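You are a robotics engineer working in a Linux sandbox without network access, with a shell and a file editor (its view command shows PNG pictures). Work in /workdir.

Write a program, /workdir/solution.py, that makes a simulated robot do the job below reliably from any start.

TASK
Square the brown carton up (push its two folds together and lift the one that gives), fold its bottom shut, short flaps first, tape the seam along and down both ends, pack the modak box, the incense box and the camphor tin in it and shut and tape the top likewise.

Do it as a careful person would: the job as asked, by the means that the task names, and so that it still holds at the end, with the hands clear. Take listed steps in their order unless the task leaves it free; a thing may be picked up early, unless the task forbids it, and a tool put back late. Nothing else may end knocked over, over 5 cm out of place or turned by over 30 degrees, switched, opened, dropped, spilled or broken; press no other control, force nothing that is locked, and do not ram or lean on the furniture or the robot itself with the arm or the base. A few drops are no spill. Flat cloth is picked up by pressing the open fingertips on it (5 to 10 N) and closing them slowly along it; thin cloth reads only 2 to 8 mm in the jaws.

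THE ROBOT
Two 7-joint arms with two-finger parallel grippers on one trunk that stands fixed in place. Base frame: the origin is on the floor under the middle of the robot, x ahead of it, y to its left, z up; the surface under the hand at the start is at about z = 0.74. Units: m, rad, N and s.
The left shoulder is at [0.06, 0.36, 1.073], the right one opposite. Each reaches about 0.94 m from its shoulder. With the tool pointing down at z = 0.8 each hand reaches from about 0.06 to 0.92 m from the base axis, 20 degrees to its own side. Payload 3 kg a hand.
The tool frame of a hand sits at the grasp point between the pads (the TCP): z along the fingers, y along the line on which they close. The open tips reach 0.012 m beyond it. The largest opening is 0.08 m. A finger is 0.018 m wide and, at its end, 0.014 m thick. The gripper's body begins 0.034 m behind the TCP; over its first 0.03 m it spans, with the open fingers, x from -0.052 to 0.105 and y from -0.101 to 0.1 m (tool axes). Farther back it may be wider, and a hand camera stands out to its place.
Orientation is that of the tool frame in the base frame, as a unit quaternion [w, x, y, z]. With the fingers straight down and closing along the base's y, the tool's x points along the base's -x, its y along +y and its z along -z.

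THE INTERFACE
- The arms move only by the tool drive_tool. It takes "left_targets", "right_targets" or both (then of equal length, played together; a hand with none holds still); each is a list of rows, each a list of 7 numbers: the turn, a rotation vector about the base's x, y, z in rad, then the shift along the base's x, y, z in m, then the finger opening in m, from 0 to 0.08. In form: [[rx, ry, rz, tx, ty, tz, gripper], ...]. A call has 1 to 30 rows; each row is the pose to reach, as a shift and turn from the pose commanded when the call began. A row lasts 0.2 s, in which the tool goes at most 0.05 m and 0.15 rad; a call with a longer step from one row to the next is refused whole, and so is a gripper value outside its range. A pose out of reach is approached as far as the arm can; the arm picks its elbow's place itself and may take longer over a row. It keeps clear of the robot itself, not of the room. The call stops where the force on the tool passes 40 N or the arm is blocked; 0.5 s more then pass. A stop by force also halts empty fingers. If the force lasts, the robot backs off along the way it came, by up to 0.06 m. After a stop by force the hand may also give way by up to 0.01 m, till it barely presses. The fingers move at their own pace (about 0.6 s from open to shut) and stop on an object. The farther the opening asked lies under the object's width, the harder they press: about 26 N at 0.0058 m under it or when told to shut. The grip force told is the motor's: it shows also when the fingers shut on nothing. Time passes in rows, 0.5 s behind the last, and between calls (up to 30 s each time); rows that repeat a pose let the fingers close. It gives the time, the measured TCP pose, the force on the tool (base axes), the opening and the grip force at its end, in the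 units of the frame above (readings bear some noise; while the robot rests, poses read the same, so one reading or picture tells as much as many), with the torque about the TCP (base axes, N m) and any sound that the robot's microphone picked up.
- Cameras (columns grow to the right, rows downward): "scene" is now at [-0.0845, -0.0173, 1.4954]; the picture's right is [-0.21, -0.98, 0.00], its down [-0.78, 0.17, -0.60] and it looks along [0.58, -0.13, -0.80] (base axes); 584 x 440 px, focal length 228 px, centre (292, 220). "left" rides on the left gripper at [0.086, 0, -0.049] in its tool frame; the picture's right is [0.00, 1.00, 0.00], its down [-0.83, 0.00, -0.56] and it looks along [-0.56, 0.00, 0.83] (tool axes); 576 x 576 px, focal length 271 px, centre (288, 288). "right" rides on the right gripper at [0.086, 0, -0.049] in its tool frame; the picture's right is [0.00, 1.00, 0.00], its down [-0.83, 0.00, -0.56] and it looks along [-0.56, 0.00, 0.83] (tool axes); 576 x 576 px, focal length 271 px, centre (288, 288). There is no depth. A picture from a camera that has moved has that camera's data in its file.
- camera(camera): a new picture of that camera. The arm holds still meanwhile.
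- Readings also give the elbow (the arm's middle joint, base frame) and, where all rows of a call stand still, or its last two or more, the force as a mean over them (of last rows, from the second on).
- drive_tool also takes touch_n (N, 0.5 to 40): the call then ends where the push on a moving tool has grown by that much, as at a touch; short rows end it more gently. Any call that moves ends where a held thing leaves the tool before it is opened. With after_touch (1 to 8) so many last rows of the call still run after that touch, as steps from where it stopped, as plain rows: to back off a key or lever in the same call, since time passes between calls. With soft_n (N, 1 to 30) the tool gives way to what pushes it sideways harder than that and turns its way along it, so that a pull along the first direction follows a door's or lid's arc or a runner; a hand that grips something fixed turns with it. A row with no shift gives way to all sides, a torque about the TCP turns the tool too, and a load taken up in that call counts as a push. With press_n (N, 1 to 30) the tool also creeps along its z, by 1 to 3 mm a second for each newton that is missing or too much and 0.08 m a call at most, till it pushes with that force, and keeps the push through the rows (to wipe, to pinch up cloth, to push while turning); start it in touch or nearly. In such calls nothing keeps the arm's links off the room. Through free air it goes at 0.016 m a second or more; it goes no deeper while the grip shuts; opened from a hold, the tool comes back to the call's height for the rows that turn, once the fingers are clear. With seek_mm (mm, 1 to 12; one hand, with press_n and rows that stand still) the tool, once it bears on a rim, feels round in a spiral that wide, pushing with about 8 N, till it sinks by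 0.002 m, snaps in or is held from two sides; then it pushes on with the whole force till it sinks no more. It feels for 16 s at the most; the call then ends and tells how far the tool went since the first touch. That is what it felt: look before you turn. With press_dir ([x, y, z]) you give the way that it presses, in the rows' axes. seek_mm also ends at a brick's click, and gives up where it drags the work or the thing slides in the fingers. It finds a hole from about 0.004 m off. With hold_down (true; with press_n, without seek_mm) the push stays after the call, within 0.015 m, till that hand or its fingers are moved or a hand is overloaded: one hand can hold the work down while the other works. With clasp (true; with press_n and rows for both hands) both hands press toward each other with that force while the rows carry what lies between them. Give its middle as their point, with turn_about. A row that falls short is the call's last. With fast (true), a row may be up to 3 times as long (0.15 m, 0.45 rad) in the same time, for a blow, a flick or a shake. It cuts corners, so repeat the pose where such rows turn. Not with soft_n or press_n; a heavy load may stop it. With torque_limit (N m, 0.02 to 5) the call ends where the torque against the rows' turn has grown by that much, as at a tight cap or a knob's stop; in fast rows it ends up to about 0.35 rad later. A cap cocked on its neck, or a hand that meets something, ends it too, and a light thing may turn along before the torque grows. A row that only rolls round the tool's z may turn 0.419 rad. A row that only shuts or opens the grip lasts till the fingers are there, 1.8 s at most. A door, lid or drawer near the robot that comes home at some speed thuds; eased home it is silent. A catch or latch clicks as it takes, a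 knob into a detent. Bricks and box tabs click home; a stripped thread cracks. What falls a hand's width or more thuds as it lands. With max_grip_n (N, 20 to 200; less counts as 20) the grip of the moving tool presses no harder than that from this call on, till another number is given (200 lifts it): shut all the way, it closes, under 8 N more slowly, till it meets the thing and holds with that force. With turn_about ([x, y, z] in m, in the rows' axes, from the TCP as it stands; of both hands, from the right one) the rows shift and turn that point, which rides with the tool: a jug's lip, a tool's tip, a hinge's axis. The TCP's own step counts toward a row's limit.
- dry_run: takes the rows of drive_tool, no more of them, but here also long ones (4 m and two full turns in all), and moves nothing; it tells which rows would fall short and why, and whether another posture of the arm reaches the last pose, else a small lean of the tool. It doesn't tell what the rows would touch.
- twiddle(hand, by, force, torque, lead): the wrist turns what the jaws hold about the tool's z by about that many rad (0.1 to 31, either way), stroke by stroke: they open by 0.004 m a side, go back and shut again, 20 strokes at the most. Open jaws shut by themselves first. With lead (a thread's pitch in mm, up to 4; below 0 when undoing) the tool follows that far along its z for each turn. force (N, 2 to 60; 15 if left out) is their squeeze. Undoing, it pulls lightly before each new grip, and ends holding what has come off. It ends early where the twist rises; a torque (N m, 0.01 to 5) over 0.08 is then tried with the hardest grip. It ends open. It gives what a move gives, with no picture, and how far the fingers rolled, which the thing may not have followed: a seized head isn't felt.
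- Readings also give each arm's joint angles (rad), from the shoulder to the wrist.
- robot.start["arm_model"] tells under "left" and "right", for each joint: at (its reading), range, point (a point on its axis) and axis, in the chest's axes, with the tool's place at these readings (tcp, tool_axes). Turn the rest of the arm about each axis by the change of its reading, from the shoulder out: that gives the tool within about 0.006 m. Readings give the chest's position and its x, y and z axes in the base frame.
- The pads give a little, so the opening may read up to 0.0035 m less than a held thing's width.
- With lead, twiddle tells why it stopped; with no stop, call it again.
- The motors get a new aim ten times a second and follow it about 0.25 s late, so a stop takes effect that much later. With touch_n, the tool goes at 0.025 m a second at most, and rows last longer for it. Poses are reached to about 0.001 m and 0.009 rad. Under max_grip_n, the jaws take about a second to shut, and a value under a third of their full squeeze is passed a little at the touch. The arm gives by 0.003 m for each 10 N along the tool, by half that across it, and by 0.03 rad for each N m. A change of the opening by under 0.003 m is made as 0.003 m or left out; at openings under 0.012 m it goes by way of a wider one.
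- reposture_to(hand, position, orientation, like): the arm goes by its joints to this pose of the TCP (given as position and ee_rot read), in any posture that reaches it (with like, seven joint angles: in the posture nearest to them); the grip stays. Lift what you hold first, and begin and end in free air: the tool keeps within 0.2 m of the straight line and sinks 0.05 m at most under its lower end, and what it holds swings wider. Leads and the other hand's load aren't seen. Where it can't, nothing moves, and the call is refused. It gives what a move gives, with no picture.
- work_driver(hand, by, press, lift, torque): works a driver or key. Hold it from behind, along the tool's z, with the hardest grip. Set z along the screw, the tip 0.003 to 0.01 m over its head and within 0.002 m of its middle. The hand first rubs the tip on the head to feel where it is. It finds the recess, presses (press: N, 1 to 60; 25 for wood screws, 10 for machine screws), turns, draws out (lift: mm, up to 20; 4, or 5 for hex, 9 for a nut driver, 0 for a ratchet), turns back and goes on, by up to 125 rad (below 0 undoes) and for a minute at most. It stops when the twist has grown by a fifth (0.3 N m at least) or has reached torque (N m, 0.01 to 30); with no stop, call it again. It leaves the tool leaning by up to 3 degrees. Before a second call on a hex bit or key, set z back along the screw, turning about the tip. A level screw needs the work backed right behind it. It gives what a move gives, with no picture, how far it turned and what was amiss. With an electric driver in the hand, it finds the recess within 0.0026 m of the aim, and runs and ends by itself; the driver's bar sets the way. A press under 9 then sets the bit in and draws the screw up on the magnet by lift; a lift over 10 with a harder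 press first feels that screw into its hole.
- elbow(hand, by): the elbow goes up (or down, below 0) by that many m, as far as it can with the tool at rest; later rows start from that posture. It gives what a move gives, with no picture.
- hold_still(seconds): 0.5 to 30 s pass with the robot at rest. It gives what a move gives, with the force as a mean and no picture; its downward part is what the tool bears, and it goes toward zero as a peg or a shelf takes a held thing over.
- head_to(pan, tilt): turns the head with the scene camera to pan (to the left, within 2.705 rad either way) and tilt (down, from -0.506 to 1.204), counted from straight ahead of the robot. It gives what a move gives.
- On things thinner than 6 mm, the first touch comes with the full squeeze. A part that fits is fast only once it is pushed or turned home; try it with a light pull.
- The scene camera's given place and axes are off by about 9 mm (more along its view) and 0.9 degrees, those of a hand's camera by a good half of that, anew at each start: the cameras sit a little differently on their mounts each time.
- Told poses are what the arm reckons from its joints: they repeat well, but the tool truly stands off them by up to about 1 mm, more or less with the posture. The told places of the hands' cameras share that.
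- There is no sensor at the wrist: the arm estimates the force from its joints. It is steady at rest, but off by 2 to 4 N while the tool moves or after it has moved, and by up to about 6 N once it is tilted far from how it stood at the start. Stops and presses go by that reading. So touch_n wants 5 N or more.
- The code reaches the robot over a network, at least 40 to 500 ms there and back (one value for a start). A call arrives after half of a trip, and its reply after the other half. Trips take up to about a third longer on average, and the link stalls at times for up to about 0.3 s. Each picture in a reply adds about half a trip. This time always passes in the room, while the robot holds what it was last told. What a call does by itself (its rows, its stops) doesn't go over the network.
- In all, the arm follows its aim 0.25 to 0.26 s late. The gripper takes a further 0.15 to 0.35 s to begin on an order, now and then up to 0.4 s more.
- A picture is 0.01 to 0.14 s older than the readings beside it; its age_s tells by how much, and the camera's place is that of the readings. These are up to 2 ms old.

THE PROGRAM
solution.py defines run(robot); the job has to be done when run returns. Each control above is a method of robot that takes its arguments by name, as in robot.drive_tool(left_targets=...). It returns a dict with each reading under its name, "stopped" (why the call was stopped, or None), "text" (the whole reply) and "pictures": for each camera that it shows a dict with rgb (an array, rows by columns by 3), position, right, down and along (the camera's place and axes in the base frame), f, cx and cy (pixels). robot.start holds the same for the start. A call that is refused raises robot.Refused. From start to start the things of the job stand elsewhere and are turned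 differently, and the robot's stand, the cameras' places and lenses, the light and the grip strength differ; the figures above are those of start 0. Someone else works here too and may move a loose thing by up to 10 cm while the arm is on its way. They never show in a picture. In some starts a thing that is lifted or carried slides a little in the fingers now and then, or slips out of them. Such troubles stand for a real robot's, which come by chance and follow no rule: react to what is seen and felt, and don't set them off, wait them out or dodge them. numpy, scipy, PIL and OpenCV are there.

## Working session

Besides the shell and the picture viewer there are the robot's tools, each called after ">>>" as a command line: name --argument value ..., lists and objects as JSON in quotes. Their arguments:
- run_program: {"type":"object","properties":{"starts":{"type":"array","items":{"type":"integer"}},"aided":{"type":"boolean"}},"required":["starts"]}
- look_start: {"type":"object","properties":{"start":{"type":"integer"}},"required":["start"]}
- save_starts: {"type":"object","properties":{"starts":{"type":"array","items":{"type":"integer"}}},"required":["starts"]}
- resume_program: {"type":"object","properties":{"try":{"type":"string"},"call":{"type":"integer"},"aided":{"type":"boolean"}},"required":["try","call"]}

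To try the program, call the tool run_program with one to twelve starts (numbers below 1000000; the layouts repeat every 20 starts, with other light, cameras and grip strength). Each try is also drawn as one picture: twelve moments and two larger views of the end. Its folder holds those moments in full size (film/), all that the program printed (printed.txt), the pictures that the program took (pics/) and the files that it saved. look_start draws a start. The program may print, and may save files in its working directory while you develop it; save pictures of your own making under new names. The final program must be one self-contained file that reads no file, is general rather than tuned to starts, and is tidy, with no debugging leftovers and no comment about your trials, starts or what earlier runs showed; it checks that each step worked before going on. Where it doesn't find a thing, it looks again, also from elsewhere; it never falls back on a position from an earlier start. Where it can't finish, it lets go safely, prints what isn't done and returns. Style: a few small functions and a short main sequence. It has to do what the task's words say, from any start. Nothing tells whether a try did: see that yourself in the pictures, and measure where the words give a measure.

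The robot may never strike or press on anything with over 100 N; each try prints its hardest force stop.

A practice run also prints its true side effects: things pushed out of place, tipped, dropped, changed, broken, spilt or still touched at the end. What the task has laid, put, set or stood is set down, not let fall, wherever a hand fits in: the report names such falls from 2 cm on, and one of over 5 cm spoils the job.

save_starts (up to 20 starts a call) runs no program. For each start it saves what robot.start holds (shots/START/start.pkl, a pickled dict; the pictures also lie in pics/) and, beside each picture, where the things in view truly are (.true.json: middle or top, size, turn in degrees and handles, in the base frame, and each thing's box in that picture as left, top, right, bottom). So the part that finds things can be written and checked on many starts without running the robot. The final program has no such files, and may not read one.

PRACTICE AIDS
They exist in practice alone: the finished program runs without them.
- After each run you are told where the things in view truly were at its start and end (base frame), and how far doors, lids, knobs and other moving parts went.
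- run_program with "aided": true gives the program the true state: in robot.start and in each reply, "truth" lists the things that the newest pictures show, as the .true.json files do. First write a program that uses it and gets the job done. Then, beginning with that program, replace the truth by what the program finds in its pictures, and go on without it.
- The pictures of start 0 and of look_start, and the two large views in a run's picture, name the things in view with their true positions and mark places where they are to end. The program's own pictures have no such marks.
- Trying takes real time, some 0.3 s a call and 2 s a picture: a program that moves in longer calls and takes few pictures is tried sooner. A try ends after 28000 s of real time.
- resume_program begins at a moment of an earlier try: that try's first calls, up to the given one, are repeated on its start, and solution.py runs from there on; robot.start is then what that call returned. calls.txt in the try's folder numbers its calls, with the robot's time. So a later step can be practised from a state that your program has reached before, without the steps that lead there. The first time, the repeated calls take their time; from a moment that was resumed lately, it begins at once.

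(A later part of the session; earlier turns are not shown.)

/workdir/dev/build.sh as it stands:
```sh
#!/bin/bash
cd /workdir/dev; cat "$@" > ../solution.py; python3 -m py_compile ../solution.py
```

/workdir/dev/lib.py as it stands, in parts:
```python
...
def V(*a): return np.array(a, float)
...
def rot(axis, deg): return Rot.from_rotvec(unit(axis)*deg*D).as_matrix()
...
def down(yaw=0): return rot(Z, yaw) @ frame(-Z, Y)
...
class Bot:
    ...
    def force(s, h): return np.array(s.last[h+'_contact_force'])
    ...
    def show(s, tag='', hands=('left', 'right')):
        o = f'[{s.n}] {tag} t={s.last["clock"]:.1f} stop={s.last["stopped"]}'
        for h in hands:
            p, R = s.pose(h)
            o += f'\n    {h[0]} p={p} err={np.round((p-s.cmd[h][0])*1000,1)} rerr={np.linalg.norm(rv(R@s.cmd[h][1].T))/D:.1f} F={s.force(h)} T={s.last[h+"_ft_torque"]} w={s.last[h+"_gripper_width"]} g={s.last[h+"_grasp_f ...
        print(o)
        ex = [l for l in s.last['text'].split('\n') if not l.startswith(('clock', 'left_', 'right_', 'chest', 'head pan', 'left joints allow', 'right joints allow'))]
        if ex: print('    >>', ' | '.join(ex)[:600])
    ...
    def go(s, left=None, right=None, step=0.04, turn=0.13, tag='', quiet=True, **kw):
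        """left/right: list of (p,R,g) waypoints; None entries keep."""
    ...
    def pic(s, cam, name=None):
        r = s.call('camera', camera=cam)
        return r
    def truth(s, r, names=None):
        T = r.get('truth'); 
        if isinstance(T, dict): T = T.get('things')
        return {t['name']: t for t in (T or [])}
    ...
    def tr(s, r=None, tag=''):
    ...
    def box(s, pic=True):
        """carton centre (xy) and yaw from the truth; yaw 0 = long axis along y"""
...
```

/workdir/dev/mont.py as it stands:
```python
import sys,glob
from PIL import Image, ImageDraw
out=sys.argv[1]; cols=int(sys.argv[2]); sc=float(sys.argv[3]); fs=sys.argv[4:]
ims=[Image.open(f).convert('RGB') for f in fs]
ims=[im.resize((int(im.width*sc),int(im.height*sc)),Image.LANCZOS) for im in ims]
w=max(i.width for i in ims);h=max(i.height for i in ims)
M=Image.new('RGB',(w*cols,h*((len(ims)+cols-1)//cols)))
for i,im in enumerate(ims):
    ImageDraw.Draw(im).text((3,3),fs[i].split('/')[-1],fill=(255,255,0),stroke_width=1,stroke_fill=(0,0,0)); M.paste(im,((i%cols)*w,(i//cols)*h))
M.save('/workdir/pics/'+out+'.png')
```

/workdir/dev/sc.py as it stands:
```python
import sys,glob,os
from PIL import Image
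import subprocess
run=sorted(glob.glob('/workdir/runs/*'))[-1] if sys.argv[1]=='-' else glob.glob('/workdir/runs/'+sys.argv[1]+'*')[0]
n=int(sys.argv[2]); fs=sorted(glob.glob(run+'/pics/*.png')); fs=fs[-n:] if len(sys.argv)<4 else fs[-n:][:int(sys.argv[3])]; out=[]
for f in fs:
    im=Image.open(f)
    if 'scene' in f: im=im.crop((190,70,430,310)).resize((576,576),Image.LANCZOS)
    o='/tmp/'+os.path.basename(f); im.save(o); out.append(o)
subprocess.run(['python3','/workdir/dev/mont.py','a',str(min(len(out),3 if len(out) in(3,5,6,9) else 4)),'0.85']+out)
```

View /workdir/pics/a.png

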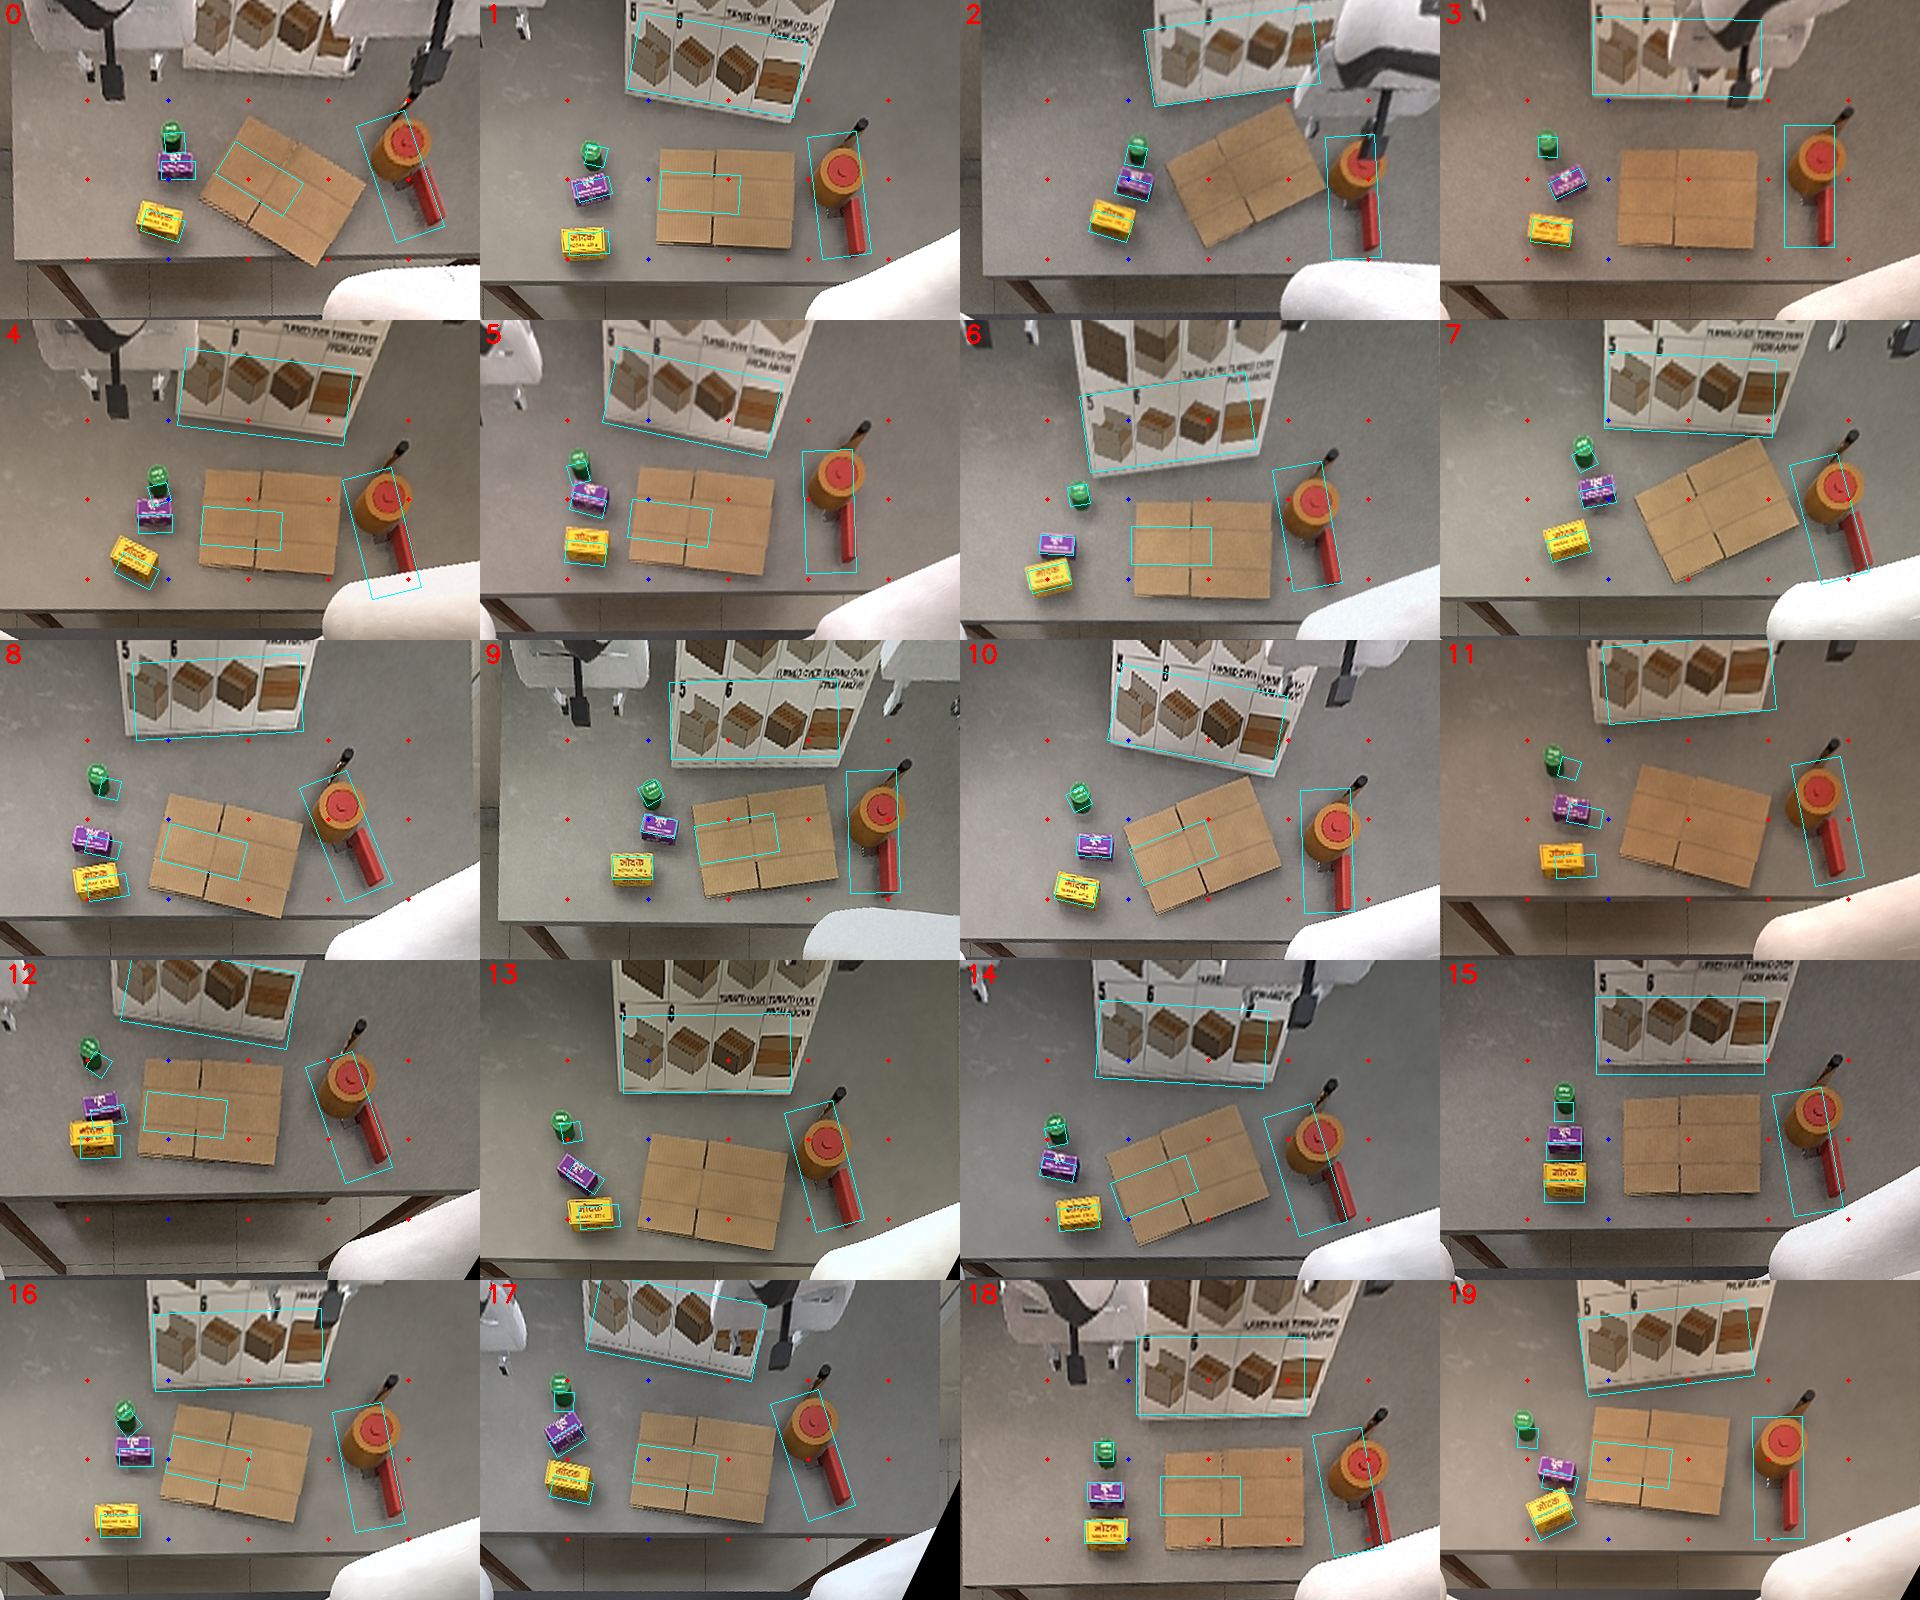

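```bash
cd /workdir/dev; cat > e13.py <<'EOF'
def run(robot):
    b = Bot(robot)
    def rep(t): print(t, 'FL', b.force('left'),'FR', b.force('right'),[l[:90] for l in b.last['text'].split('\n') if 'sound' in l or 'heard' in l],end=''); b.tr()
    C=V(.452,-.164,.907); Q=rot(Z,-45)
    def P(x,y,h,R,g=None): return C+Q@V(x,y,h)-Q@R@V(0,0,.012),Q@R,g   # fingertip
    # drag the carton by pressing its flaps flat
    A2=down(-90)
    b.go(left=[P(0,.05,.12,A2,.08),P(0,0,.07,A2)]); b.go(left=P(0,0,-.004,A2),step=.01); rep('press')
    C=V(.42,-.16,.907); Q=rot(Z,-32)
    b.go(left=P(0,0,-.002,A2),step=.01,turn=.05); rep('drag')
    b.go(left=[P(0,0,.07,A2),P(-.05,.1,.15,A2)],step=.02)
    c,yaw=b.box(); print(c,yaw); C=V(c[0],c[1],.907); Q=rot(Z,yaw); T=-Q@Y
    t=20; Rg=rot(Y,-t)@np.diag([-1,1,-1.]); G0=rot(Z,10)
    pg=V(.381,-.533,.769)+.04*G0@X
    RL=rot(Z,-45)@rot(Y,-35)@down(0)
    b.go(left=[P(-.12,.05,.15,RL)],right=[(pg+V(0,0,.25),G0@Rg,.06),(pg+V(0,0,.06),)]); b.go(right=(pg,),step=.015); b.go(right=(None,None,0.)); b.go(right=(pg+V(0,0,.3),))
    def G(s,h,be):
        u=-Z*np.cos(be*D)-T*np.sin(be*D); v=-T*np.cos(be*D)+Z*np.sin(be*D); M=np.column_stack([u,v,np.cross(u,v)])
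        return C+T*s+Z*h-.195*u+.034*v, M@Rg
    b.go(right=[G(.05,.1,0),G(-.14,.08,-10),G(-.14,-.045,-15)]); b.show()
    if b.go(left=[P(-.05,-.055,.12,RL),P(0,-.055,.06,RL)]): return
    b.show()
    b.go(left=P(0,-.055,.02,RL),step=.01); rep('a')
    b.go(left=P(0,-.055,.003,RL),step=.01); rep('b')
    b.go(left=P(0,-.055,-.003,RL),step=.01); rep('c'); b.pic('scene'); b.pic('left'); b.pic('right')
    b.gun=True; b.pic('scene'); rep('')
EOF
./build.sh lib.py e13.py
```

```text
(no output)
```

>>> resume_program --try "023" --call 86 --aided true

```text
refused: try: one of 014_start15, 015_start15, 016_start15, 017_start15, 018_start15, 019_start15, 020_start15, 021_start15, 022_start15, 023_start15, 024_start15, 025_start15
```

>>> resume_program --try "023_start15" --call 86 --aided true

```text
start 15: the program ran to its end; ended at 243 s after 18 calls; force stops 0; side effects: prasad carton back bottom is still touched; prasad carton front bottom is still touched; tape gun is still touched; picture: runs/026_start15/film.png
truly, at the start (base frame, m): modak box middle [0.37, 0.11, 0.76], turned -90.0 degrees; brown carton inside top [0.417, -0.13, 0.813], turned -90.0 degrees; incense box middle [0.47, 0.11, 0.755], turned -90.0 degrees; camphor tin middle [0.57, 0.11, 0.757], turned -90.0 degrees; carton leaflet middle [0.76, -0.18, 0.873], turned -90.0 degrees; brown carton back top flap middle [0.543, -0.27, 0.751], turned to 0.0 degrees (shut 90.0, open 0.0); brown carton back wall middle [0.46, -0.27, 0.751], turned to 178.0 degrees (shut 90.0, open 0.0); brown carton front top flap middle [0.543, -0.13, 0.742], turned to 0.0 degrees (shut 90.0, open 0.0); red tape gun middle [0.47, -0.5, 0.769], turned 10.0 degrees; brown carton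 left top flap middle [0.539, -0.1, 0.748], turned to 0.0 degrees (shut 90.0, open 0.0); brown carton back bottom flap middle [0.376, -0.27, 0.751], turned to 0.0 degrees (shut 90.0, open 0.0); brown carton left wall middle [0.46, -0.1, 0.748], turned to 2.0 degrees (shut 90.0, open 0.0); brown carton front bottom flap middle [0.376, -0.13, 0.742], turned to 0.0 degrees (shut 90.0, open 0.0); brown carton left bottom flap middle [0.38, -0.1, 0.748], turned to 0.0 degrees (shut 90.0, open 0.0)
truly, at the end (base frame, m): brown carton middle [0.357, -0.118, 0.859], turned -123.0 degrees; modak box middle [0.37, 0.11, 0.76], turned -90.0 degrees; brown carton inside top [0.417, -0.158, 0.901], turned -123.0 degrees; incense box middle [0.47, 0.11, 0.755], turned -90.0 degrees; camphor tin middle [0.57, 0.11, 0.757], turned -90.0 degrees; brown carton right bottom flap middle [0.381, -0.213, 0.903], turned to 90.0 degrees (shut 90.0, open 0.0); brown carton front bottom flap middle [0.387, -0.138, 0.907], turned to 90.3 degrees (shut 90.0, open 0.0); brown carton back bottom flap middle [0.448, -0.177, 0.907], turned to 90.3 degrees (shut 90.0, open 0.0); red tape gun middle [0.545, 0.029, 0.985], turned -124.0 degrees; brown carton right wall middle [0.362, -0.243, 0.859], turned to 90.0 degrees (shut 90.0, open 0.0); brown carton left bottom flap middle [0.454, -0.102, 0.903], turned to 90.0 degrees (shut 90.0, open 0.0); brown carton right top flap middle [0.362, -0.242, 0.779], turned to 1.2 degrees (shut 90.0, open 0.0); brown carton left wall middle [0.473, -0.072, 0.859], turned to 90.0 degrees (shut 90.0, open 0.0); brown carton front top flap middle [0.36, -0.12, 0.775], turned to 4.5 degrees (shut 90.0, open 0.0); brown carton back top flap middle [0.478, -0.197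, 0.775], turned to -0.4 degrees (shut 90.0, open 0.0); brown carton left top flap middle [0.474, -0.072, 0.779], turned to -1.2 degrees (shut 90.0, open 0.0)
truly, parts that move: brown carton back top flap turns from 90 (shut) to 0 (open) degrees: 0 at the start, -2.3 to 1.1 on the way, -0.4 at the end; brown carton back wall turns from 90 (shut) to 0 (open) degrees: 178 at the start, 89.1 to 178 on the way, 90 at the end; brown carton front top flap turns from 90 (shut) to 0 (open) degrees: 0 at the start, 0 to 5.6 on the way, 4.5 at the end; brown carton left top flap turns from 90 (shut) to 0 (open) degrees: 0 at the start, -1.2 to 0 on the way, -1.2 at the end; brown carton back bottom flap turns from 90 (shut) to 0 (open) degrees: 0 at the start, 0 to 90.3 on the way, 90.3 at the end; brown carton left wall turns from 90 (shut) to 0 (open) degrees: 2 at the start, 2 to 90.9 on the way, 90 at the end; brown carton front bottom flap turns from 90 (shut) to 0 (open) degrees: 0 at the start, 0 to 90.3 on the way, 90.3 at the end; brown carton left bottom flap turns from 90 (shut) to 0 (open) degrees: 0 at the start, 0 to 90 on the way, 90 at the end
press FL [-0.8  0.5 16.3] FR [-0.9  0.8 -2. ] []    TR  bbf=88 fbf=89 rbf=90 lbf=90 bw=90 rw=90 lw=90 btf=1 ftf=2 rtf=1 ltf=-1 | carton [0.401, -0.113, 0.859] y-135.0 t90 bwp [0.431, -0.284, 0.859]
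drag FL [ 3.2  0.7 11.2] FR [-1.7  0.7 -1.5] []    TR  bbf=88 fbf=88 rbf=90 lbf=90 bw=89 rw=91 lw=91 ftf=6 btf=-2 rtf=1 ltf=-1 | carton [0.361, -0.12, 0.859] y-124.0 t90 bwp [0.423, -0.28, 0.859] in [0.42, -0.16, 0.901]
[ 0.421  -0.1595  0.859 ] -33.22362643708718
[10]  t=233.9 stop=None
    l p=[ 0.3468 -0.0454  1.0672] err=[ 0.2 -0.2  0.4] rerr=0.3 F=[-1.  -0.5  0.5] T=[-0.13, -0.16, 0.18] w=0.0798 g=0.0 q=[-1.18  0.64  2.02  2.6  -0.73  0.37  0.04]
    r p=[0.5434 0.0274 1.041 ] err=[ 0.   0.1 -0.6] rerr=0.5 F=[-1.5  2.  -5.6] T=[0.0, 0.1, 0.02] w=0.022 g=36.5 q=[ 0.42  0.73 -0.06  1.27  0.94  2.    1.13]
    >> stops so far: 1, the hardest at 43 N
[11]  t=236.2 stop=None
    l p=[ 0.3892 -0.1992  0.9771] err=[-0.3 -0.4  0.3] rerr=0.2 F=[-1.2  0.6  1. ] T=[0.02, -0.14, 0.25] w=0.0798 g=0.0 q=[ 0.03  0.49  0.95  2.18 -0.64  0.14  0.06]
    r p=[0.5435 0.0271 1.0412] err=[ 0.1 -0.2 -0.4] rerr=0.4 F=[-1.6  1.1 -4.8] T=[0.05, -0.04, -0.09] w=0.022 g=36.9 q=[ 0.42  0.73 -0.05  1.27  0.94  2.    1.13]
    >> stops so far: 1, the hardest at 43 N
a FL [-0.4 -2.4  7.4] FR [-1.9  1.1 -4.6] []    TR  rbf=88 fbf=70 bbf=71 rw=90 bw=90 lbf=88 rtf=1 lw=90 ftf=4 btf=-0 | carton [0.358, -0.119, 0.859] y-123.0 t90 bwp [0.423, -0.28, 0.859] in [0.418, -0.158, 0.901]
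b FL [-1.7 -0.4 11.9] FR [-1.8  1.  -4.8] []    TR  rbf=90 fbf=90 bbf=90 rw=90 bw=90 lbf=90 rtf=1 lw=90 ftf=4 btf=-0 | carton [0.358, -0.119, 0.859] y-123.0 t90 bwp [0.422, -0.28, 0.859] in [0.418, -0.158, 0.901]
c FL [-0.7 -2.  22.3] FR [-1.5  1.5 -5.2] []    TR  rbf=90 fbf=90 bbf=90 rw=90 bw=90 lbf=90 rtf=1 lw=90 ftf=4 btf=-0 | carton [0.357, -0.118, 0.859] y-123.0 t90 bwp [0.421, -0.279, 0.859] in [0.417, -0.158, 0.901]
 FL [-0.7 -2.  22.3] FR [-1.5  1.5 -5.2] []    TR  rbf=90 fbf=90 bbf=90 rw=90 bw=90 lbf=90 rtf=1 lw=90 ftf=4 btf=-0 | carton [0.357, -0.118, 0.859] y-123.0 t90 | pe gun [0.545, 0.029, 0.985] y-124.0 t90 bwp [0.421, -0.279, 0.859] in [0.417, -0.158, 0.901]
```

```bash
cd /workdir/dev; tail -3 ../runs/026_start15/calls.txt | cut -c1-150; cat > e14.py <<'EOF'
def run(robot):
    b = Bot(robot); b.gun=True
    def rep(t): print(t, 'FL', (Q.T@b.force('left')).round(0),'FR', (Q.T@b.force('right')).round(0),[l[:40] for l in b.last['text'].split('\n') if 'sound' in l or 'heard' in l],end=''); T=b.truth(b.last); print([int(T[n]['now']) for n in T if 'bottom flap' in n and ('front' in n or 'back' in n)], T.get('brown carton inside',{}).get('top'),T.get('brown carton inside',{}).get('yaw'))
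    C=V(.417,-.158,.907); Q=rot(Z,-33); T=-Q@Y
    def P(x,y,h,R,g=None): return C+Q@V(x,y,h)-Q@R@V(0,0,.012),Q@R,g   # fingertip
    t=20; Rg=rot(Y,-t)@np.diag([-1,1,-1.])
    def G(s,h,be):
        u=-Z*np.cos(be*D)-T*np.sin(be*D); v=-T*np.cos(be*D)+Z*np.sin(be*D); M=np.column_stack([u,v,np.cross(u,v)])
        return C+T*s+Z*h-.195*u+.034*v, M@Rg
    b.go(left=(b.cmd['left'][0]-V(0,0,.005),))
    b.go(right=G(-.118,-.047,-15),step=.005); rep('118')
    b.go(right=G(-.109,-.047,-15),step=.005); rep('109')
    b.go(right=G(-.109,-.02,-15),step=.005); rep('up')
    b.go(right=G(-.109,0,-15),step=.005); rep('up')
    b.go(right=[G(-.108,.006,-15),G(-.103,.010,-15),G(-.09,.010,-15)],step=.003); rep('edge')
    b.go(right=[G(-.07,.009,-12)],step=.005); rep('top'); b.pic('scene'); b.pic('left')
    RL=rot(Z,-45)@rot(Y,-35)@down(0); R2=rot(Y,-35)@down(0)
    b.go(left=P(0,-.055,.03,RL),step=.01); rep('left up')
    b.go(left=[P(-.055,-.02,.03,R2),P(-.055,-.02,-.002,R2)],step=.01); rep('side')
    for s,be in((-.03,-5),(.03,0),(.09,5)):
        b.go(right=[G(s,.009,be)],step=.008); rep(s)
    b.pic('scene'); b.pic('left')
EOF
./build.sh lib.py e14.py
```

```text
102 241.4 s camera
103 242.0 s camera
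104 242.6 s camera
```

>>> resume_program --try "026_start15" --call 104 --aided true

```text
start 15: the program ran to its end; ended at 272 s after 16 calls; force stops 1, the hardest at 41 N; side effects: prasad carton front bottom is still touched; tape gun is still touched; picture: runs/027_start15/film.png
truly, at the start (base frame, m): modak box middle [0.37, 0.11, 0.76], turned -90.0 degrees; brown carton inside top [0.417, -0.13, 0.813], turned -90.0 degrees; incense box middle [0.47, 0.11, 0.755], turned -90.0 degrees; camphor tin middle [0.57, 0.11, 0.757], turned -90.0 degrees; carton leaflet middle [0.76, -0.18, 0.873], turned -90.0 degrees; brown carton back top flap middle [0.543, -0.27, 0.751], turned to 0.0 degrees (shut 90.0, open 0.0); brown carton back wall middle [0.46, -0.27, 0.751], turned to 178.0 degrees (shut 90.0, open 0.0); brown carton front top flap middle [0.543, -0.13, 0.742], turned to 0.0 degrees (shut 90.0, open 0.0); red tape gun middle [0.47, -0.5, 0.769], turned 10.0 degrees; brown carton left top flap middle [0.539, -0.1, 0.748], turned to 0.0 degrees (shut 90.0, open 0.0); brown carton back bottom flap middle [0.376, -0.27, 0.751], turned to 0.0 degrees (shut 90.0, open 0.0); brown carton left wall middle [0.46, -0.1, 0.748], turned to 2.0 degrees (shut 90.0, open 0.0); brown carton front bottom flap middle [0.376, -0.13, 0.742], turned to 0.0 degrees (shut 90.0, open 0.0); brown carton left bottom flap middle [0.38, -0.1, 0.748], turned to 0.0 degrees (shut 90.0, open 0.0)
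truly, at the end (base frame, m): brown carton middle [0.274, -0.133, 0.859], turned -176.0 degrees; modak box middle [0.37, 0.11, 0.76], turned -90.0 degrees; brown carton inside top [0.278, -0.204, 0.901], turned -176.0 degrees; incense box middle [0.47, 0.11, 0.755], turned -90.0 degrees; camphor tin middle [0.57, 0.11, 0.757], turned -90.0 degrees; brown carton left bottom flap middle [0.341, -0.199, 0.903], turned to 89.7 degrees (shut 90.0, open 0.0); red tape gun middle [0.397, -0.205, 1.062], turned 5.0 degrees; brown carton front bottom flap middle [0.276, -0.168, 0.907], turned to 90.0 degrees (shut 90.0, open 0.0); brown carton left wall middle [0.377, -0.198, 0.859], turned to 87.2 degrees (shut 90.0, open 0.0); brown carton back bottom flap middle [0.274, -0.241, 0.907], turned to 89.9 degrees (shut 90.0, open 0.0); brown carton right bottom flap middle [0.209, -0.21, 0.903], turned to 89.7 degrees (shut 90.0, open 0.0); brown carton back wall middle [0.276, -0.276, 0.859], turned to 92.8 degrees (shut 90.0, open 0.0); brown carton front top flap middle [0.274, -0.133, 0.775], turned to -0.4 degrees (shut 90.0, open 0.0); brown carton right wall middle [0.173, -0.211, 0.859], turned to 87.2 degrees (shut 90.0, open 0.0); brown carton right top flap middle [0.174, -0.211, 0.779], turned to 1.2 degrees (shut 90.0, open 0.0); carton leaflet middle [0.76, -0.18, 0.873], turned -90.0 degrees
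truly, parts that move: brown carton back top flap turns from 90 (shut) to 0 (open) degrees: 0 at the start, -2.3 to 1.1 on the way, 0.7 at the end; brown carton back wall turns from 90 (shut) to 0 (open) degrees: 178 at the start, 89.1 to 178 on the way, 92.8 at the end; brown carton front top flap turns from 90 (shut) to 0 (open) degrees: 0 at the start, -0.4 to 5.6 on the way, -0.4 at the end; brown carton left top flap turns from 90 (shut) to 0 (open) degrees: 0 at the start, -1.2 to 0 on the way, -1.2 at the end; brown carton back bottom flap turns from 90 (shut) to 0 (open) degrees: 0 at the start, 0 to 90.3 on the way, 89.9 at the end; brown carton left wall turns from 90 (shut) to 0 (open) degrees: 2 at the start, 2 to 90.9 on the way, 87.2 at the end; brown carton front bottom flap turns from 90 (shut) to 0 (open) degrees: 0 at the start, 0 to 90.3 on the way, 90 at the end; brown carton left bottom flap turns from 90 (shut) to 0 (open) degrees: 0 at the start, 0 to 90 on the way, 89.7 at the end
118 FL [-2. -0. 34.] FR [-1.  1. -4.] [][90, 90] [0.418, -0.158, 0.901] -123.0
109 FL [-1. -0. 34.] FR [-2.  5. -6.] [][90, 90] [0.418, -0.158, 0.901] -123.0
up FL [-1. -0. 34.] FR [-1.  4. -4.] ['heard: rip'][90, 90] [0.418, -0.158, 0.901] -123.0
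up FL [-1. -0. 34.] FR [-2.  4. -3.] [][90, 90] [0.418, -0.158, 0.901] -123.0
edge FL [-1. -1. 34.] FR [-3.  9.  4.] ['heard: rip'][90, 90] [0.418, -0.158, 0.901] -123.0
top FL [-2. -0. 34.] FR [-5. 12. 13.] [][90, 90] [0.418, -0.158, 0.901] -123.0
left up FL [-0. -1. -0.] FR [-4. -1. -5.] [][89, 89] [0.382, -0.222, 0.901] -122.0
[11]  t=262.3 stop=stopped in row 11 (left hand): the force on the tool passed its limit at 41 N (the readings are from after the stop); the commanded pose is now the measured one
    l p=[ 0.3552 -0.1419  0.9242] err=[ 1.  -0.8  9.4] rerr=0.6 F=[-1.7 -0.7  2.8] T=[0.11, -0.3, 0.11] w=0.0798 g=0.2 q=[ 1.33  0.24 -0.37  2.3  -1.29  0.16  1.66]
    >> stops so far: 2, the hardest at 43 N | stopped in row 11 (left hand): the force on the tool passed its limit at 41 N (the readings are from after the stop); the commanded pose is now the measured one
side FL [-1. -2.  3.] FR [-2. -1. -5.] [][89, 89] [0.383, -0.223, 0.901] -122.0
-0.03 FL [-2. -2.  4.] FR [-2.  2. -4.] [][89, 89] [0.383, -0.223, 0.901] -122.0
0.03 FL [-3. -4.  4.] FR [-0.  2. -2.] [][90, 89] [0.297, -0.211, 0.901] -163.0
0.09 FL [-3. -3.  4.] FR [ 1.  1. -2.] [][90, 89] [0.278, -0.204, 0.901] -176.0
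```

```bash
cd /workdir/dev; python sc.py - 4
```

```text
(no output)
```

View /workdir/pics/a.png

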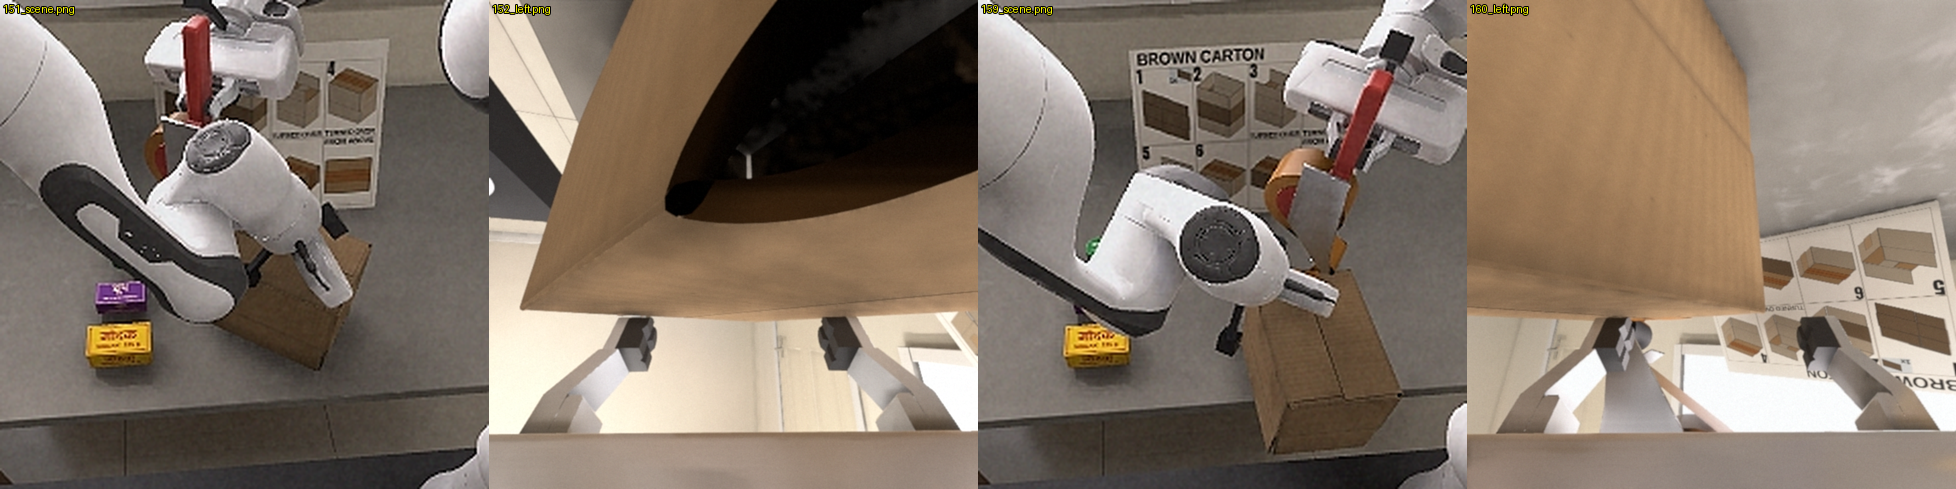

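```bash
cd /workdir/dev; cat > e14.py <<'EOF'
def run(robot):
    b = Bot(robot); b.gun=True
    def rep(t): print(t, 'FL', (Q.T@b.force('left')).round(0),'FR', (Q.T@b.force('right')).round(0),(Q.T@V(*b.last['right_ft_torque'])).round(1),b.last['right_gripper_width'],[l[6:40] for l in b.last['text'].split('\n') if 'sound' in l or 'heard' in l],end=''); T=b.truth(b.last); print([int(T[n]['now']) for n in T if 'bottom flap' in n and ('front' in n or 'back' in n)], T.get('brown carton inside',{}).get('top'),T.get('brown carton inside',{}).get('yaw'))
    C=V(.417,-.158,.907); Q=rot(Z,-33); T=-Q@Y
    def P(x,y,h,R,g=None): return C+Q@V(x,y,h)-Q@R@V(0,0,.012),Q@R,g   # fingertip
    t=20; Rg=rot(Y,-t)@np.diag([-1,1,-1.])
    def G(s,h,be):
        u=-Z*np.cos(be*D)-T*np.sin(be*D); v=-T*np.cos(be*D)+Z*np.sin(be*D); M=np.column_stack([u,v,np.cross(u,v)])
        return C+T*s+Z*h-.195*u+.034*v, M@Rg
    b.go(right=G(-.118,-.047,-15),step=.005); 
    b.go(right=G(-.109,-.047,-15),step=.005); rep('109')
    b.go(right=G(-.109,0,-15),step=.005); rep('up')
    b.go(right=[G(-.108,.008,-15),G(-.1,.012,-15),G(-.09,.012,-15)],step=.003); rep('edge')
    b.go(right=[G(-.07,.011,-15)],step=.005); rep('top');
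    b.go(right=[G(-.055,.011,-15)],step=.005); rep('top');
    b.go(right=[G(-.062,.011,-15)],step=.005); rep('back');
    b.go(right=[G(-.068,.011,-15)],step=.005); rep('back');
    RL=rot(Z,-45)@rot(Y,-35)@down(0); R2=rot(Y,-35)@down(0)
    b.go(left=P(0,-.055,.03,RL),step=.004); rep('left up')
    b.go(left=[P(-.055,-.02,.03,R2),P(-.055,-.02,-.001,R2)],step=.01); rep('side'); b.pic('left')
    for s,be in((-.03,-10),(.03,-5),(.09,0)):
        b.go(right=[G(s,.010,be)],step=.008); rep(s)
    b.pic('scene'); b.pic('left')
EOF
./build.sh lib.py e14.py
```

```text
(no output)
```

>>> resume_program --try "026_start15" --call 104 --aided true

```text
start 15: the program ran to its end; ended at 274 s after 16 calls; force stops 1, the hardest at 40 N; side effects: prasad carton front bottom is still touched; tape gun is still touched; picture: runs/028_start15/film.png
truly, at the start (base frame, m): modak box middle [0.37, 0.11, 0.76], turned -90.0 degrees; brown carton inside top [0.417, -0.13, 0.813], turned -90.0 degrees; incense box middle [0.47, 0.11, 0.755], turned -90.0 degrees; camphor tin middle [0.57, 0.11, 0.757], turned -90.0 degrees; carton leaflet middle [0.76, -0.18, 0.873], turned -90.0 degrees; brown carton back top flap middle [0.543, -0.27, 0.751], turned to 0.0 degrees (shut 90.0, open 0.0); brown carton back wall middle [0.46, -0.27, 0.751], turned to 178.0 degrees (shut 90.0, open 0.0); brown carton front top flap middle [0.543, -0.13, 0.742], turned to 0.0 degrees (shut 90.0, open 0.0); red tape gun middle [0.47, -0.5, 0.769], turned 10.0 degrees; brown carton left top flap middle [0.539, -0.1, 0.748], turned to 0.0 degrees (shut 90.0, open 0.0); brown carton back bottom flap middle [0.376, -0.27, 0.751], turned to 0.0 degrees (shut 90.0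, open 0.0); brown carton left wall middle [0.46, -0.1, 0.748], turned to 2.0 degrees (shut 90.0, open 0.0); brown carton front bottom flap middle [0.376, -0.13, 0.742], turned to 0.0 degrees (shut 90.0, open 0.0); brown carton left bottom flap middle [0.38, -0.1, 0.748], turned to 0.0 degrees (shut 90.0, open 0.0)
truly, at the end (base frame, m): brown carton middle [0.358, -0.12, 0.859], turned -123.0 degrees; modak box middle [0.37, 0.11, 0.76], turned -90.0 degrees; camphor tin middle [0.57, 0.11, 0.757], turned -90.0 degrees; brown carton front bottom flap middle [0.387, -0.139, 0.907], turned to 90.3 degrees (shut 90.0, open 0.0); brown carton right bottom flap middle [0.381, -0.214, 0.903], turned to 90.0 degrees (shut 90.0, open 0.0); red tape gun middle [0.397, -0.19, 1.062], turned 104.0 degrees; brown carton back bottom flap middle [0.448, -0.179, 0.907], turned to 90.3 degrees (shut 90.0, open 0.0); brown carton right wall middle [0.362, -0.244, 0.859], turned to 90.1 degrees (shut 90.0, open 0.0); brown carton front top flap middle [0.358, -0.12, 0.775], turned to 1.6 degrees (shut 90.0, open 0.0); brown carton left wall middle [0.474, -0.074, 0.859], turned to 90.1 degrees (shut 90.0, open 0.0); brown carton right top flap middle [0.362, -0.243, 0.779], turned to 1.2 degrees (shut 90.0, open 0.0); brown carton left top flap middle [0.474, -0.073, 0.779], turned to -1.2 degrees (shut 90.0, open 0.0); carton leaflet middle [0.76, -0.18, 0.873], turned -90.0 degrees
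truly, parts that move: brown carton back top flap turns from 90 (shut) to 0 (open) degrees: 0 at the start, -0.6 to 0.9 on the way, 0.9 at the end; brown carton back wall turns from 90 (shut) to 0 (open) degrees: 178 at the start, 178 to 178 on the way, 178 at the end; brown carton front top flap turns from 90 (shut) to 0 (open) degrees: 0 at the start, 0 to 4.6 on the way, 1.6 at the end; brown carton left top flap turns from 90 (shut) to 0 (open) degrees: 0 at the start, -1.2 to 0 on the way, -1.2 at the end; brown carton back bottom flap turns from 90 (shut) to 0 (open) degrees: 0 at the start, 0 to 90.3 on the way, 90.3 at the end; brown carton left wall turns from 90 (shut) to 0 (open) degrees: 2 at the start, 2 to 90.1 on the way, 90.1 at the end; brown carton front bottom flap turns from 90 (shut) to 0 (open) degrees: 0 at the start, 0 to 90.3 on the way, 90.3 at the end; brown carton left bottom flap turns from 90 (shut) to 0 (open) degrees: 0 at the start, 0 to 90 on the way, 90 at the end
109 FL [-0. -2. 23.] FR [-2.  4. -5.] [0.6 0.1 0. ] 0.022 [][90, 90] [0.417, -0.158, 0.901] -123.0
up FL [-0. -2. 23.] FR [-2.  4. -4.] [ 0.7 -0.  -0.1] 0.022 [' rip, rip'][90, 90] [0.417, -0.158, 0.901] -123.0
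edge FL [-1. -1. 23.] FR [-2.  1.  1.] [-0.4  0.2 -0.1] 0.022 [' rip'][90, 90] [0.417, -0.158, 0.901] -123.0
top FL [-1. -2. 24.] FR [-2. -0.  3.] [-0.4 -0.1 -0.2] 0.022 [' rip'][90, 90] [0.417, -0.158, 0.901] -123.0
top FL [-1. -2. 23.] FR [-1.  0.  4.] [-0.4  0.  -0.2] 0.022 [' rip'][90, 90] [0.417, -0.158, 0.901] -123.0
back FL [-2. -1. 24.] FR [-3. -0.  3.] [-0.7 -0.3 -0.1] 0.022 [][90, 90] [0.417, -0.158, 0.901] -123.0
back FL [-1. -0. 24.] FR [-3. -1.  3.] [-0.8 -0.1 -0.2] 0.022 [][90, 90] [0.418, -0.158, 0.901] -123.0
left up FL [-1. -1. -0.] FR [-2. -0.  3.] [-0.8 -0.1 -0.1] 0.022 [][90, 90] [0.418, -0.158, 0.901] -123.0
side FL [-1.  2. 40.] FR [-2. -1.  3.] [-0.7 -0.  -0.1] 0.022 [][90, 90] [0.419, -0.158, 0.901] -123.0
[12]  t=266.0 stop=stopped in row 7 (left hand): the force on the tool passed its limit at 40 N (the readings are from after the stop); the commanded pose is now the measured one
    r p=[ 0.4792 -0.064   1.1037] err=[ 9.2 12.4  0.6] rerr=2.8 F=[-1.3  0.  -3.3] T=[-0.09, 0.08, -0.17] w=0.022 g=36.7 q=[ 0.36  0.36 -0.09  1.7   0.85  2.03  0.99]
    >> heard: rip | stops so far: 2, the hardest at 43 N | stopped in row 7 (left hand): the force on the tool passed its limit at 40 N (the readings are from after the stop); the commanded pose is now the measured one
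-0.03 FL [-1.  0.  4.] FR [-1. -1. -3.] [-0.1  0.  -0.2] 0.022 [' rip'][90, 90] [0.418, -0.159, 0.901] -123.0
0.03 FL [-1.  0.  4.] FR [-2.  1.  8.] [-0.4  0.2 -0. ] 0.022 [' rip, rip'][90, 90] [0.418, -0.159, 0.901] -123.0
0.09 FL [-1. -1.  4.] FR [-2.  2. 11.] [-0.3  0.  -0. ] 0.022 [' rip, rip'][90, 90] [0.417, -0.159, 0.901] -123.0
```

```bash
cd /workdir/dev; python sc.py - 3; tail -1 ../runs/028_start15/calls.txt; head -9 e14.py > e15.py; cat >> e15.py <<'EOF'
    b.go(left=(b.cmd['left'][0]-V(0,0,.005),)); rep('hold')
    b.go(right=[G(.09,.011,42)],step=.008); rep('tilt')
    L=[G(.1033+.0115*np.sin(a*D),.0115*np.cos(a*D),42) for a in (0,30,60,90)]
    b.go(right=L,step=.004); rep('corner')
    b.go(right=[G(.111,-.01,42)],step=.004); rep('wall')
    b.go(right=[G(.111,-.048,42)],step=.005); rep('down'); b.pic('scene'); b.pic('right')
    for be in (36,30,24,18):
        b.go(right=[G(.111,-.048,be)],step=.005); rep(be)
    b.pic('scene')
    b.go(right=[G(.125,-.048,25)],step=.005); rep('off')
    b.go(right=[G(.16,-.04,25)],step=.005); rep('off'); b.pic('scene')
EOF
./build.sh lib.py e15.py
```

```text
120 273.3 s camera
```

View /workdir/pics/a.png

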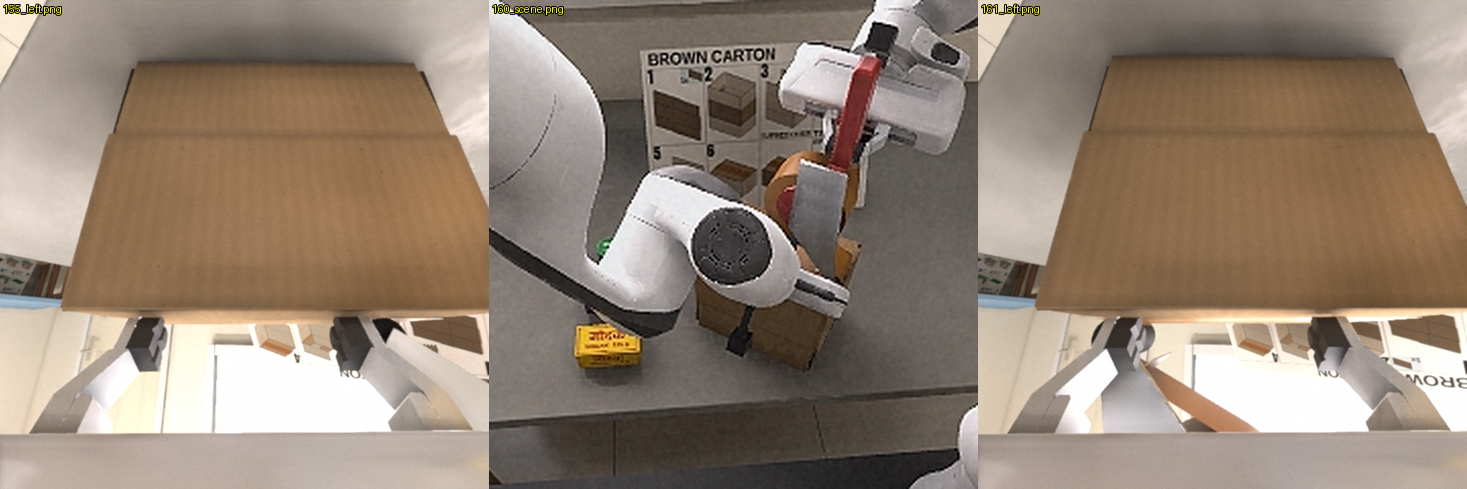

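>>> resume_program --try "028_start15" --call 120 --aided true

```text
start 15: the program ran to its end; ended at 306 s after 16 calls; force stops 2, the hardest at 45 N; side effects: prasad carton front bottom is still touched; tape gun is still touched; picture: runs/029_start15/film.png
truly, at the start (base frame, m): modak box middle [0.37, 0.11, 0.76], turned -90.0 degrees; brown carton inside top [0.417, -0.13, 0.813], turned -90.0 degrees; incense box middle [0.47, 0.11, 0.755], turned -90.0 degrees; camphor tin middle [0.57, 0.11, 0.757], turned -90.0 degrees; carton leaflet middle [0.76, -0.18, 0.873], turned -90.0 degrees; brown carton back top flap middle [0.543, -0.27, 0.751], turned to 0.0 degrees (shut 90.0, open 0.0); brown carton back wall middle [0.46, -0.27, 0.751], turned to 178.0 degrees (shut 90.0, open 0.0); brown carton front top flap middle [0.543, -0.13, 0.742], turned to 0.0 degrees (shut 90.0, open 0.0); red tape gun middle [0.47, -0.5, 0.769], turned 10.0 degrees; brown carton left top flap middle [0.539, -0.1, 0.748], turned to 0.0 degrees (shut 90.0, open 0.0); brown carton back bottom flap middle [0.376, -0.27, 0.751], turned to 0.0 degrees (shut 90.0, open 0.0); brown carton left wall middle [0.46, -0.1, 0.748], turned to 2.0 degrees (shut 90.0, open 0.0); brown carton front bottom flap middle [0.376, -0.13, 0.742], turned to 0.0 degrees (shut 90.0, open 0.0); brown carton left bottom flap middle [0.38, -0.1, 0.748], turned to 0.0 degrees (shut 90.0, open 0.0)
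truly, at the end (base frame, m): brown carton middle [0.366, -0.104, 0.859], turned -119.0 degrees; modak box middle [0.37, 0.11, 0.76], turned -90.0 degrees; camphor tin middle [0.57, 0.11, 0.757], turned -90.0 degrees; brown carton front bottom flap middle [0.398, -0.121, 0.907], turned to 90.2 degrees (shut 90.0, open 0.0); brown carton right bottom flap middle [0.397, -0.196, 0.903], turned to 89.9 degrees (shut 90.0, open 0.0); red tape gun middle [0.323, -0.303, 1.016], turned 58.0 degrees; brown carton back bottom flap middle [0.461, -0.156, 0.907], turned to 90.2 degrees (shut 90.0, open 0.0); brown carton right wall middle [0.38, -0.227, 0.859], turned to 90.1 degrees (shut 90.0, open 0.0); brown carton front top flap middle [0.367, -0.104, 0.775], turned to 0.2 degrees (shut 90.0, open 0.0); brown carton left wall middle [0.479, -0.049, 0.859], turned to 90.1 degrees (shut 90.0, open 0.0); brown carton right top flap middle [0.38, -0.227, 0.779], turned to 1.1 degrees (shut 90.0, open 0.0); brown carton left top flap middle [0.479, -0.049, 0.779], turned to -1.1 degrees (shut 90.0, open 0.0); carton leaflet middle [0.76, -0.18, 0.873], turned -90.0 degrees
truly, parts that move: brown carton back top flap turns from 90 (shut) to 0 (open) degrees: 0 at the start, -0.6 to 1.2 on the way, 1.1 at the end; brown carton back wall turns from 90 (shut) to 0 (open) degrees: 178 at the start, 178 to 178 on the way, 178 at the end; brown carton front top flap turns from 90 (shut) to 0 (open) degrees: 0 at the start, 0 to 4.6 on the way, 0.2 at the end; brown carton left top flap turns from 90 (shut) to 0 (open) degrees: 0 at the start, -1.2 to 0 on the way, -1.1 at the end; brown carton back bottom flap turns from 90 (shut) to 0 (open) degrees: 0 at the start, 0 to 90.4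 on the way, 90.2 at the end; brown carton left wall turns from 90 (shut) to 0 (open) degrees: 2 at the start, 2 to 90.1 on the way, 90.1 at the end; brown carton front bottom flap turns from 90 (shut) to 0 (open) degrees: 0 at the start, 0 to 90.3 on the way, 90.2 at the end; brown carton left bottom flap turns from 90 (shut) to 0 (open) degrees: 0 at the start, 0 to 90 on the way, 90 at the end
hold FL [-1.  0. 15.] FR [-1.  2. 11.] [-0.3 -0.1 -0. ] 0.022 [][90, 90] [0.418, -0.159, 0.901] -123.0
[2]  t=276.5 stop=stopped in row 6 (right hand): the force on the tool passed its limit at 45 N (the readings are from after the stop); the commanded pose is now the measured one
    r p=[ 0.3708 -0.2303  1.1184] err=[60.1 91.4 32.7] rerr=32.9 F=[-1.7  0.2  2.2] T=[-0.12, 0.0, 0.0] w=0.022 g=36.6 q=[ 0.2  -0.1  -0.22  2.24  0.65  2.04  0.42]
    >> stops so far: 3, the hardest at 45 N | stopped in row 6 (right hand): the force on the tool passed its limit at 45 N (the readings are from after the stop); the commanded pose is now the measured one
tilt FL [-1. -0.  3.] FR [-2. -1.  2.] [-0.1 -0.1  0. ] 0.022 [][90, 90] [0.418, -0.159, 0.901] -123.0
corner FL [-1. -2.  1.] FR [-3. -2. -4.] [-0.5 -0.1 -0.2] 0.022 [][90, 90] [0.419, -0.159, 0.901] -123.0
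wall FL [-1. -2.  3.] FR [-2. -2. -4.] [-0.6 -0.1  0.2] 0.022 [][90, 90] [0.42, -0.156, 0.901] -122.0
down FL [-1. -1.  2.] FR [-3. -0. -5.] [-0.3  0.1 -0.1] 0.022 [' snap, rip, snap'][90, 90] [0.421, -0.153, 0.901] -121.0
36 FL [-1. -0.  2.] FR [-3. -4. -4.] [-0.5 -0.1 -0.2] 0.022 [][90, 90] None None
30 FL [-1. -0.  1.] FR [-3. -2. -6.] [-0.6 -0.  -0.1] 0.022 [][90, 90] None None
24 FL [-2. -1.  1.] FR [-4. -3. -3.] [-0.6 -0.1 -0. ] 0.022 [][90, 90] None None
18 FL [-0. -1.  2.] FR [-2. -3. -1.] [-0.3  0.1  0.1] 0.022 [][90, 90] None None
off FL [-0. -1.  3.] FR [-4. -0. -4.] [-0.2 -0.1 -0.1] 0.022 [][90, 90] None None
off FL [ 0. -1.  2.] FR [-2.  1. -6.] [-0.3  0.2  0.1] 0.022 [][90, 90] None None
```

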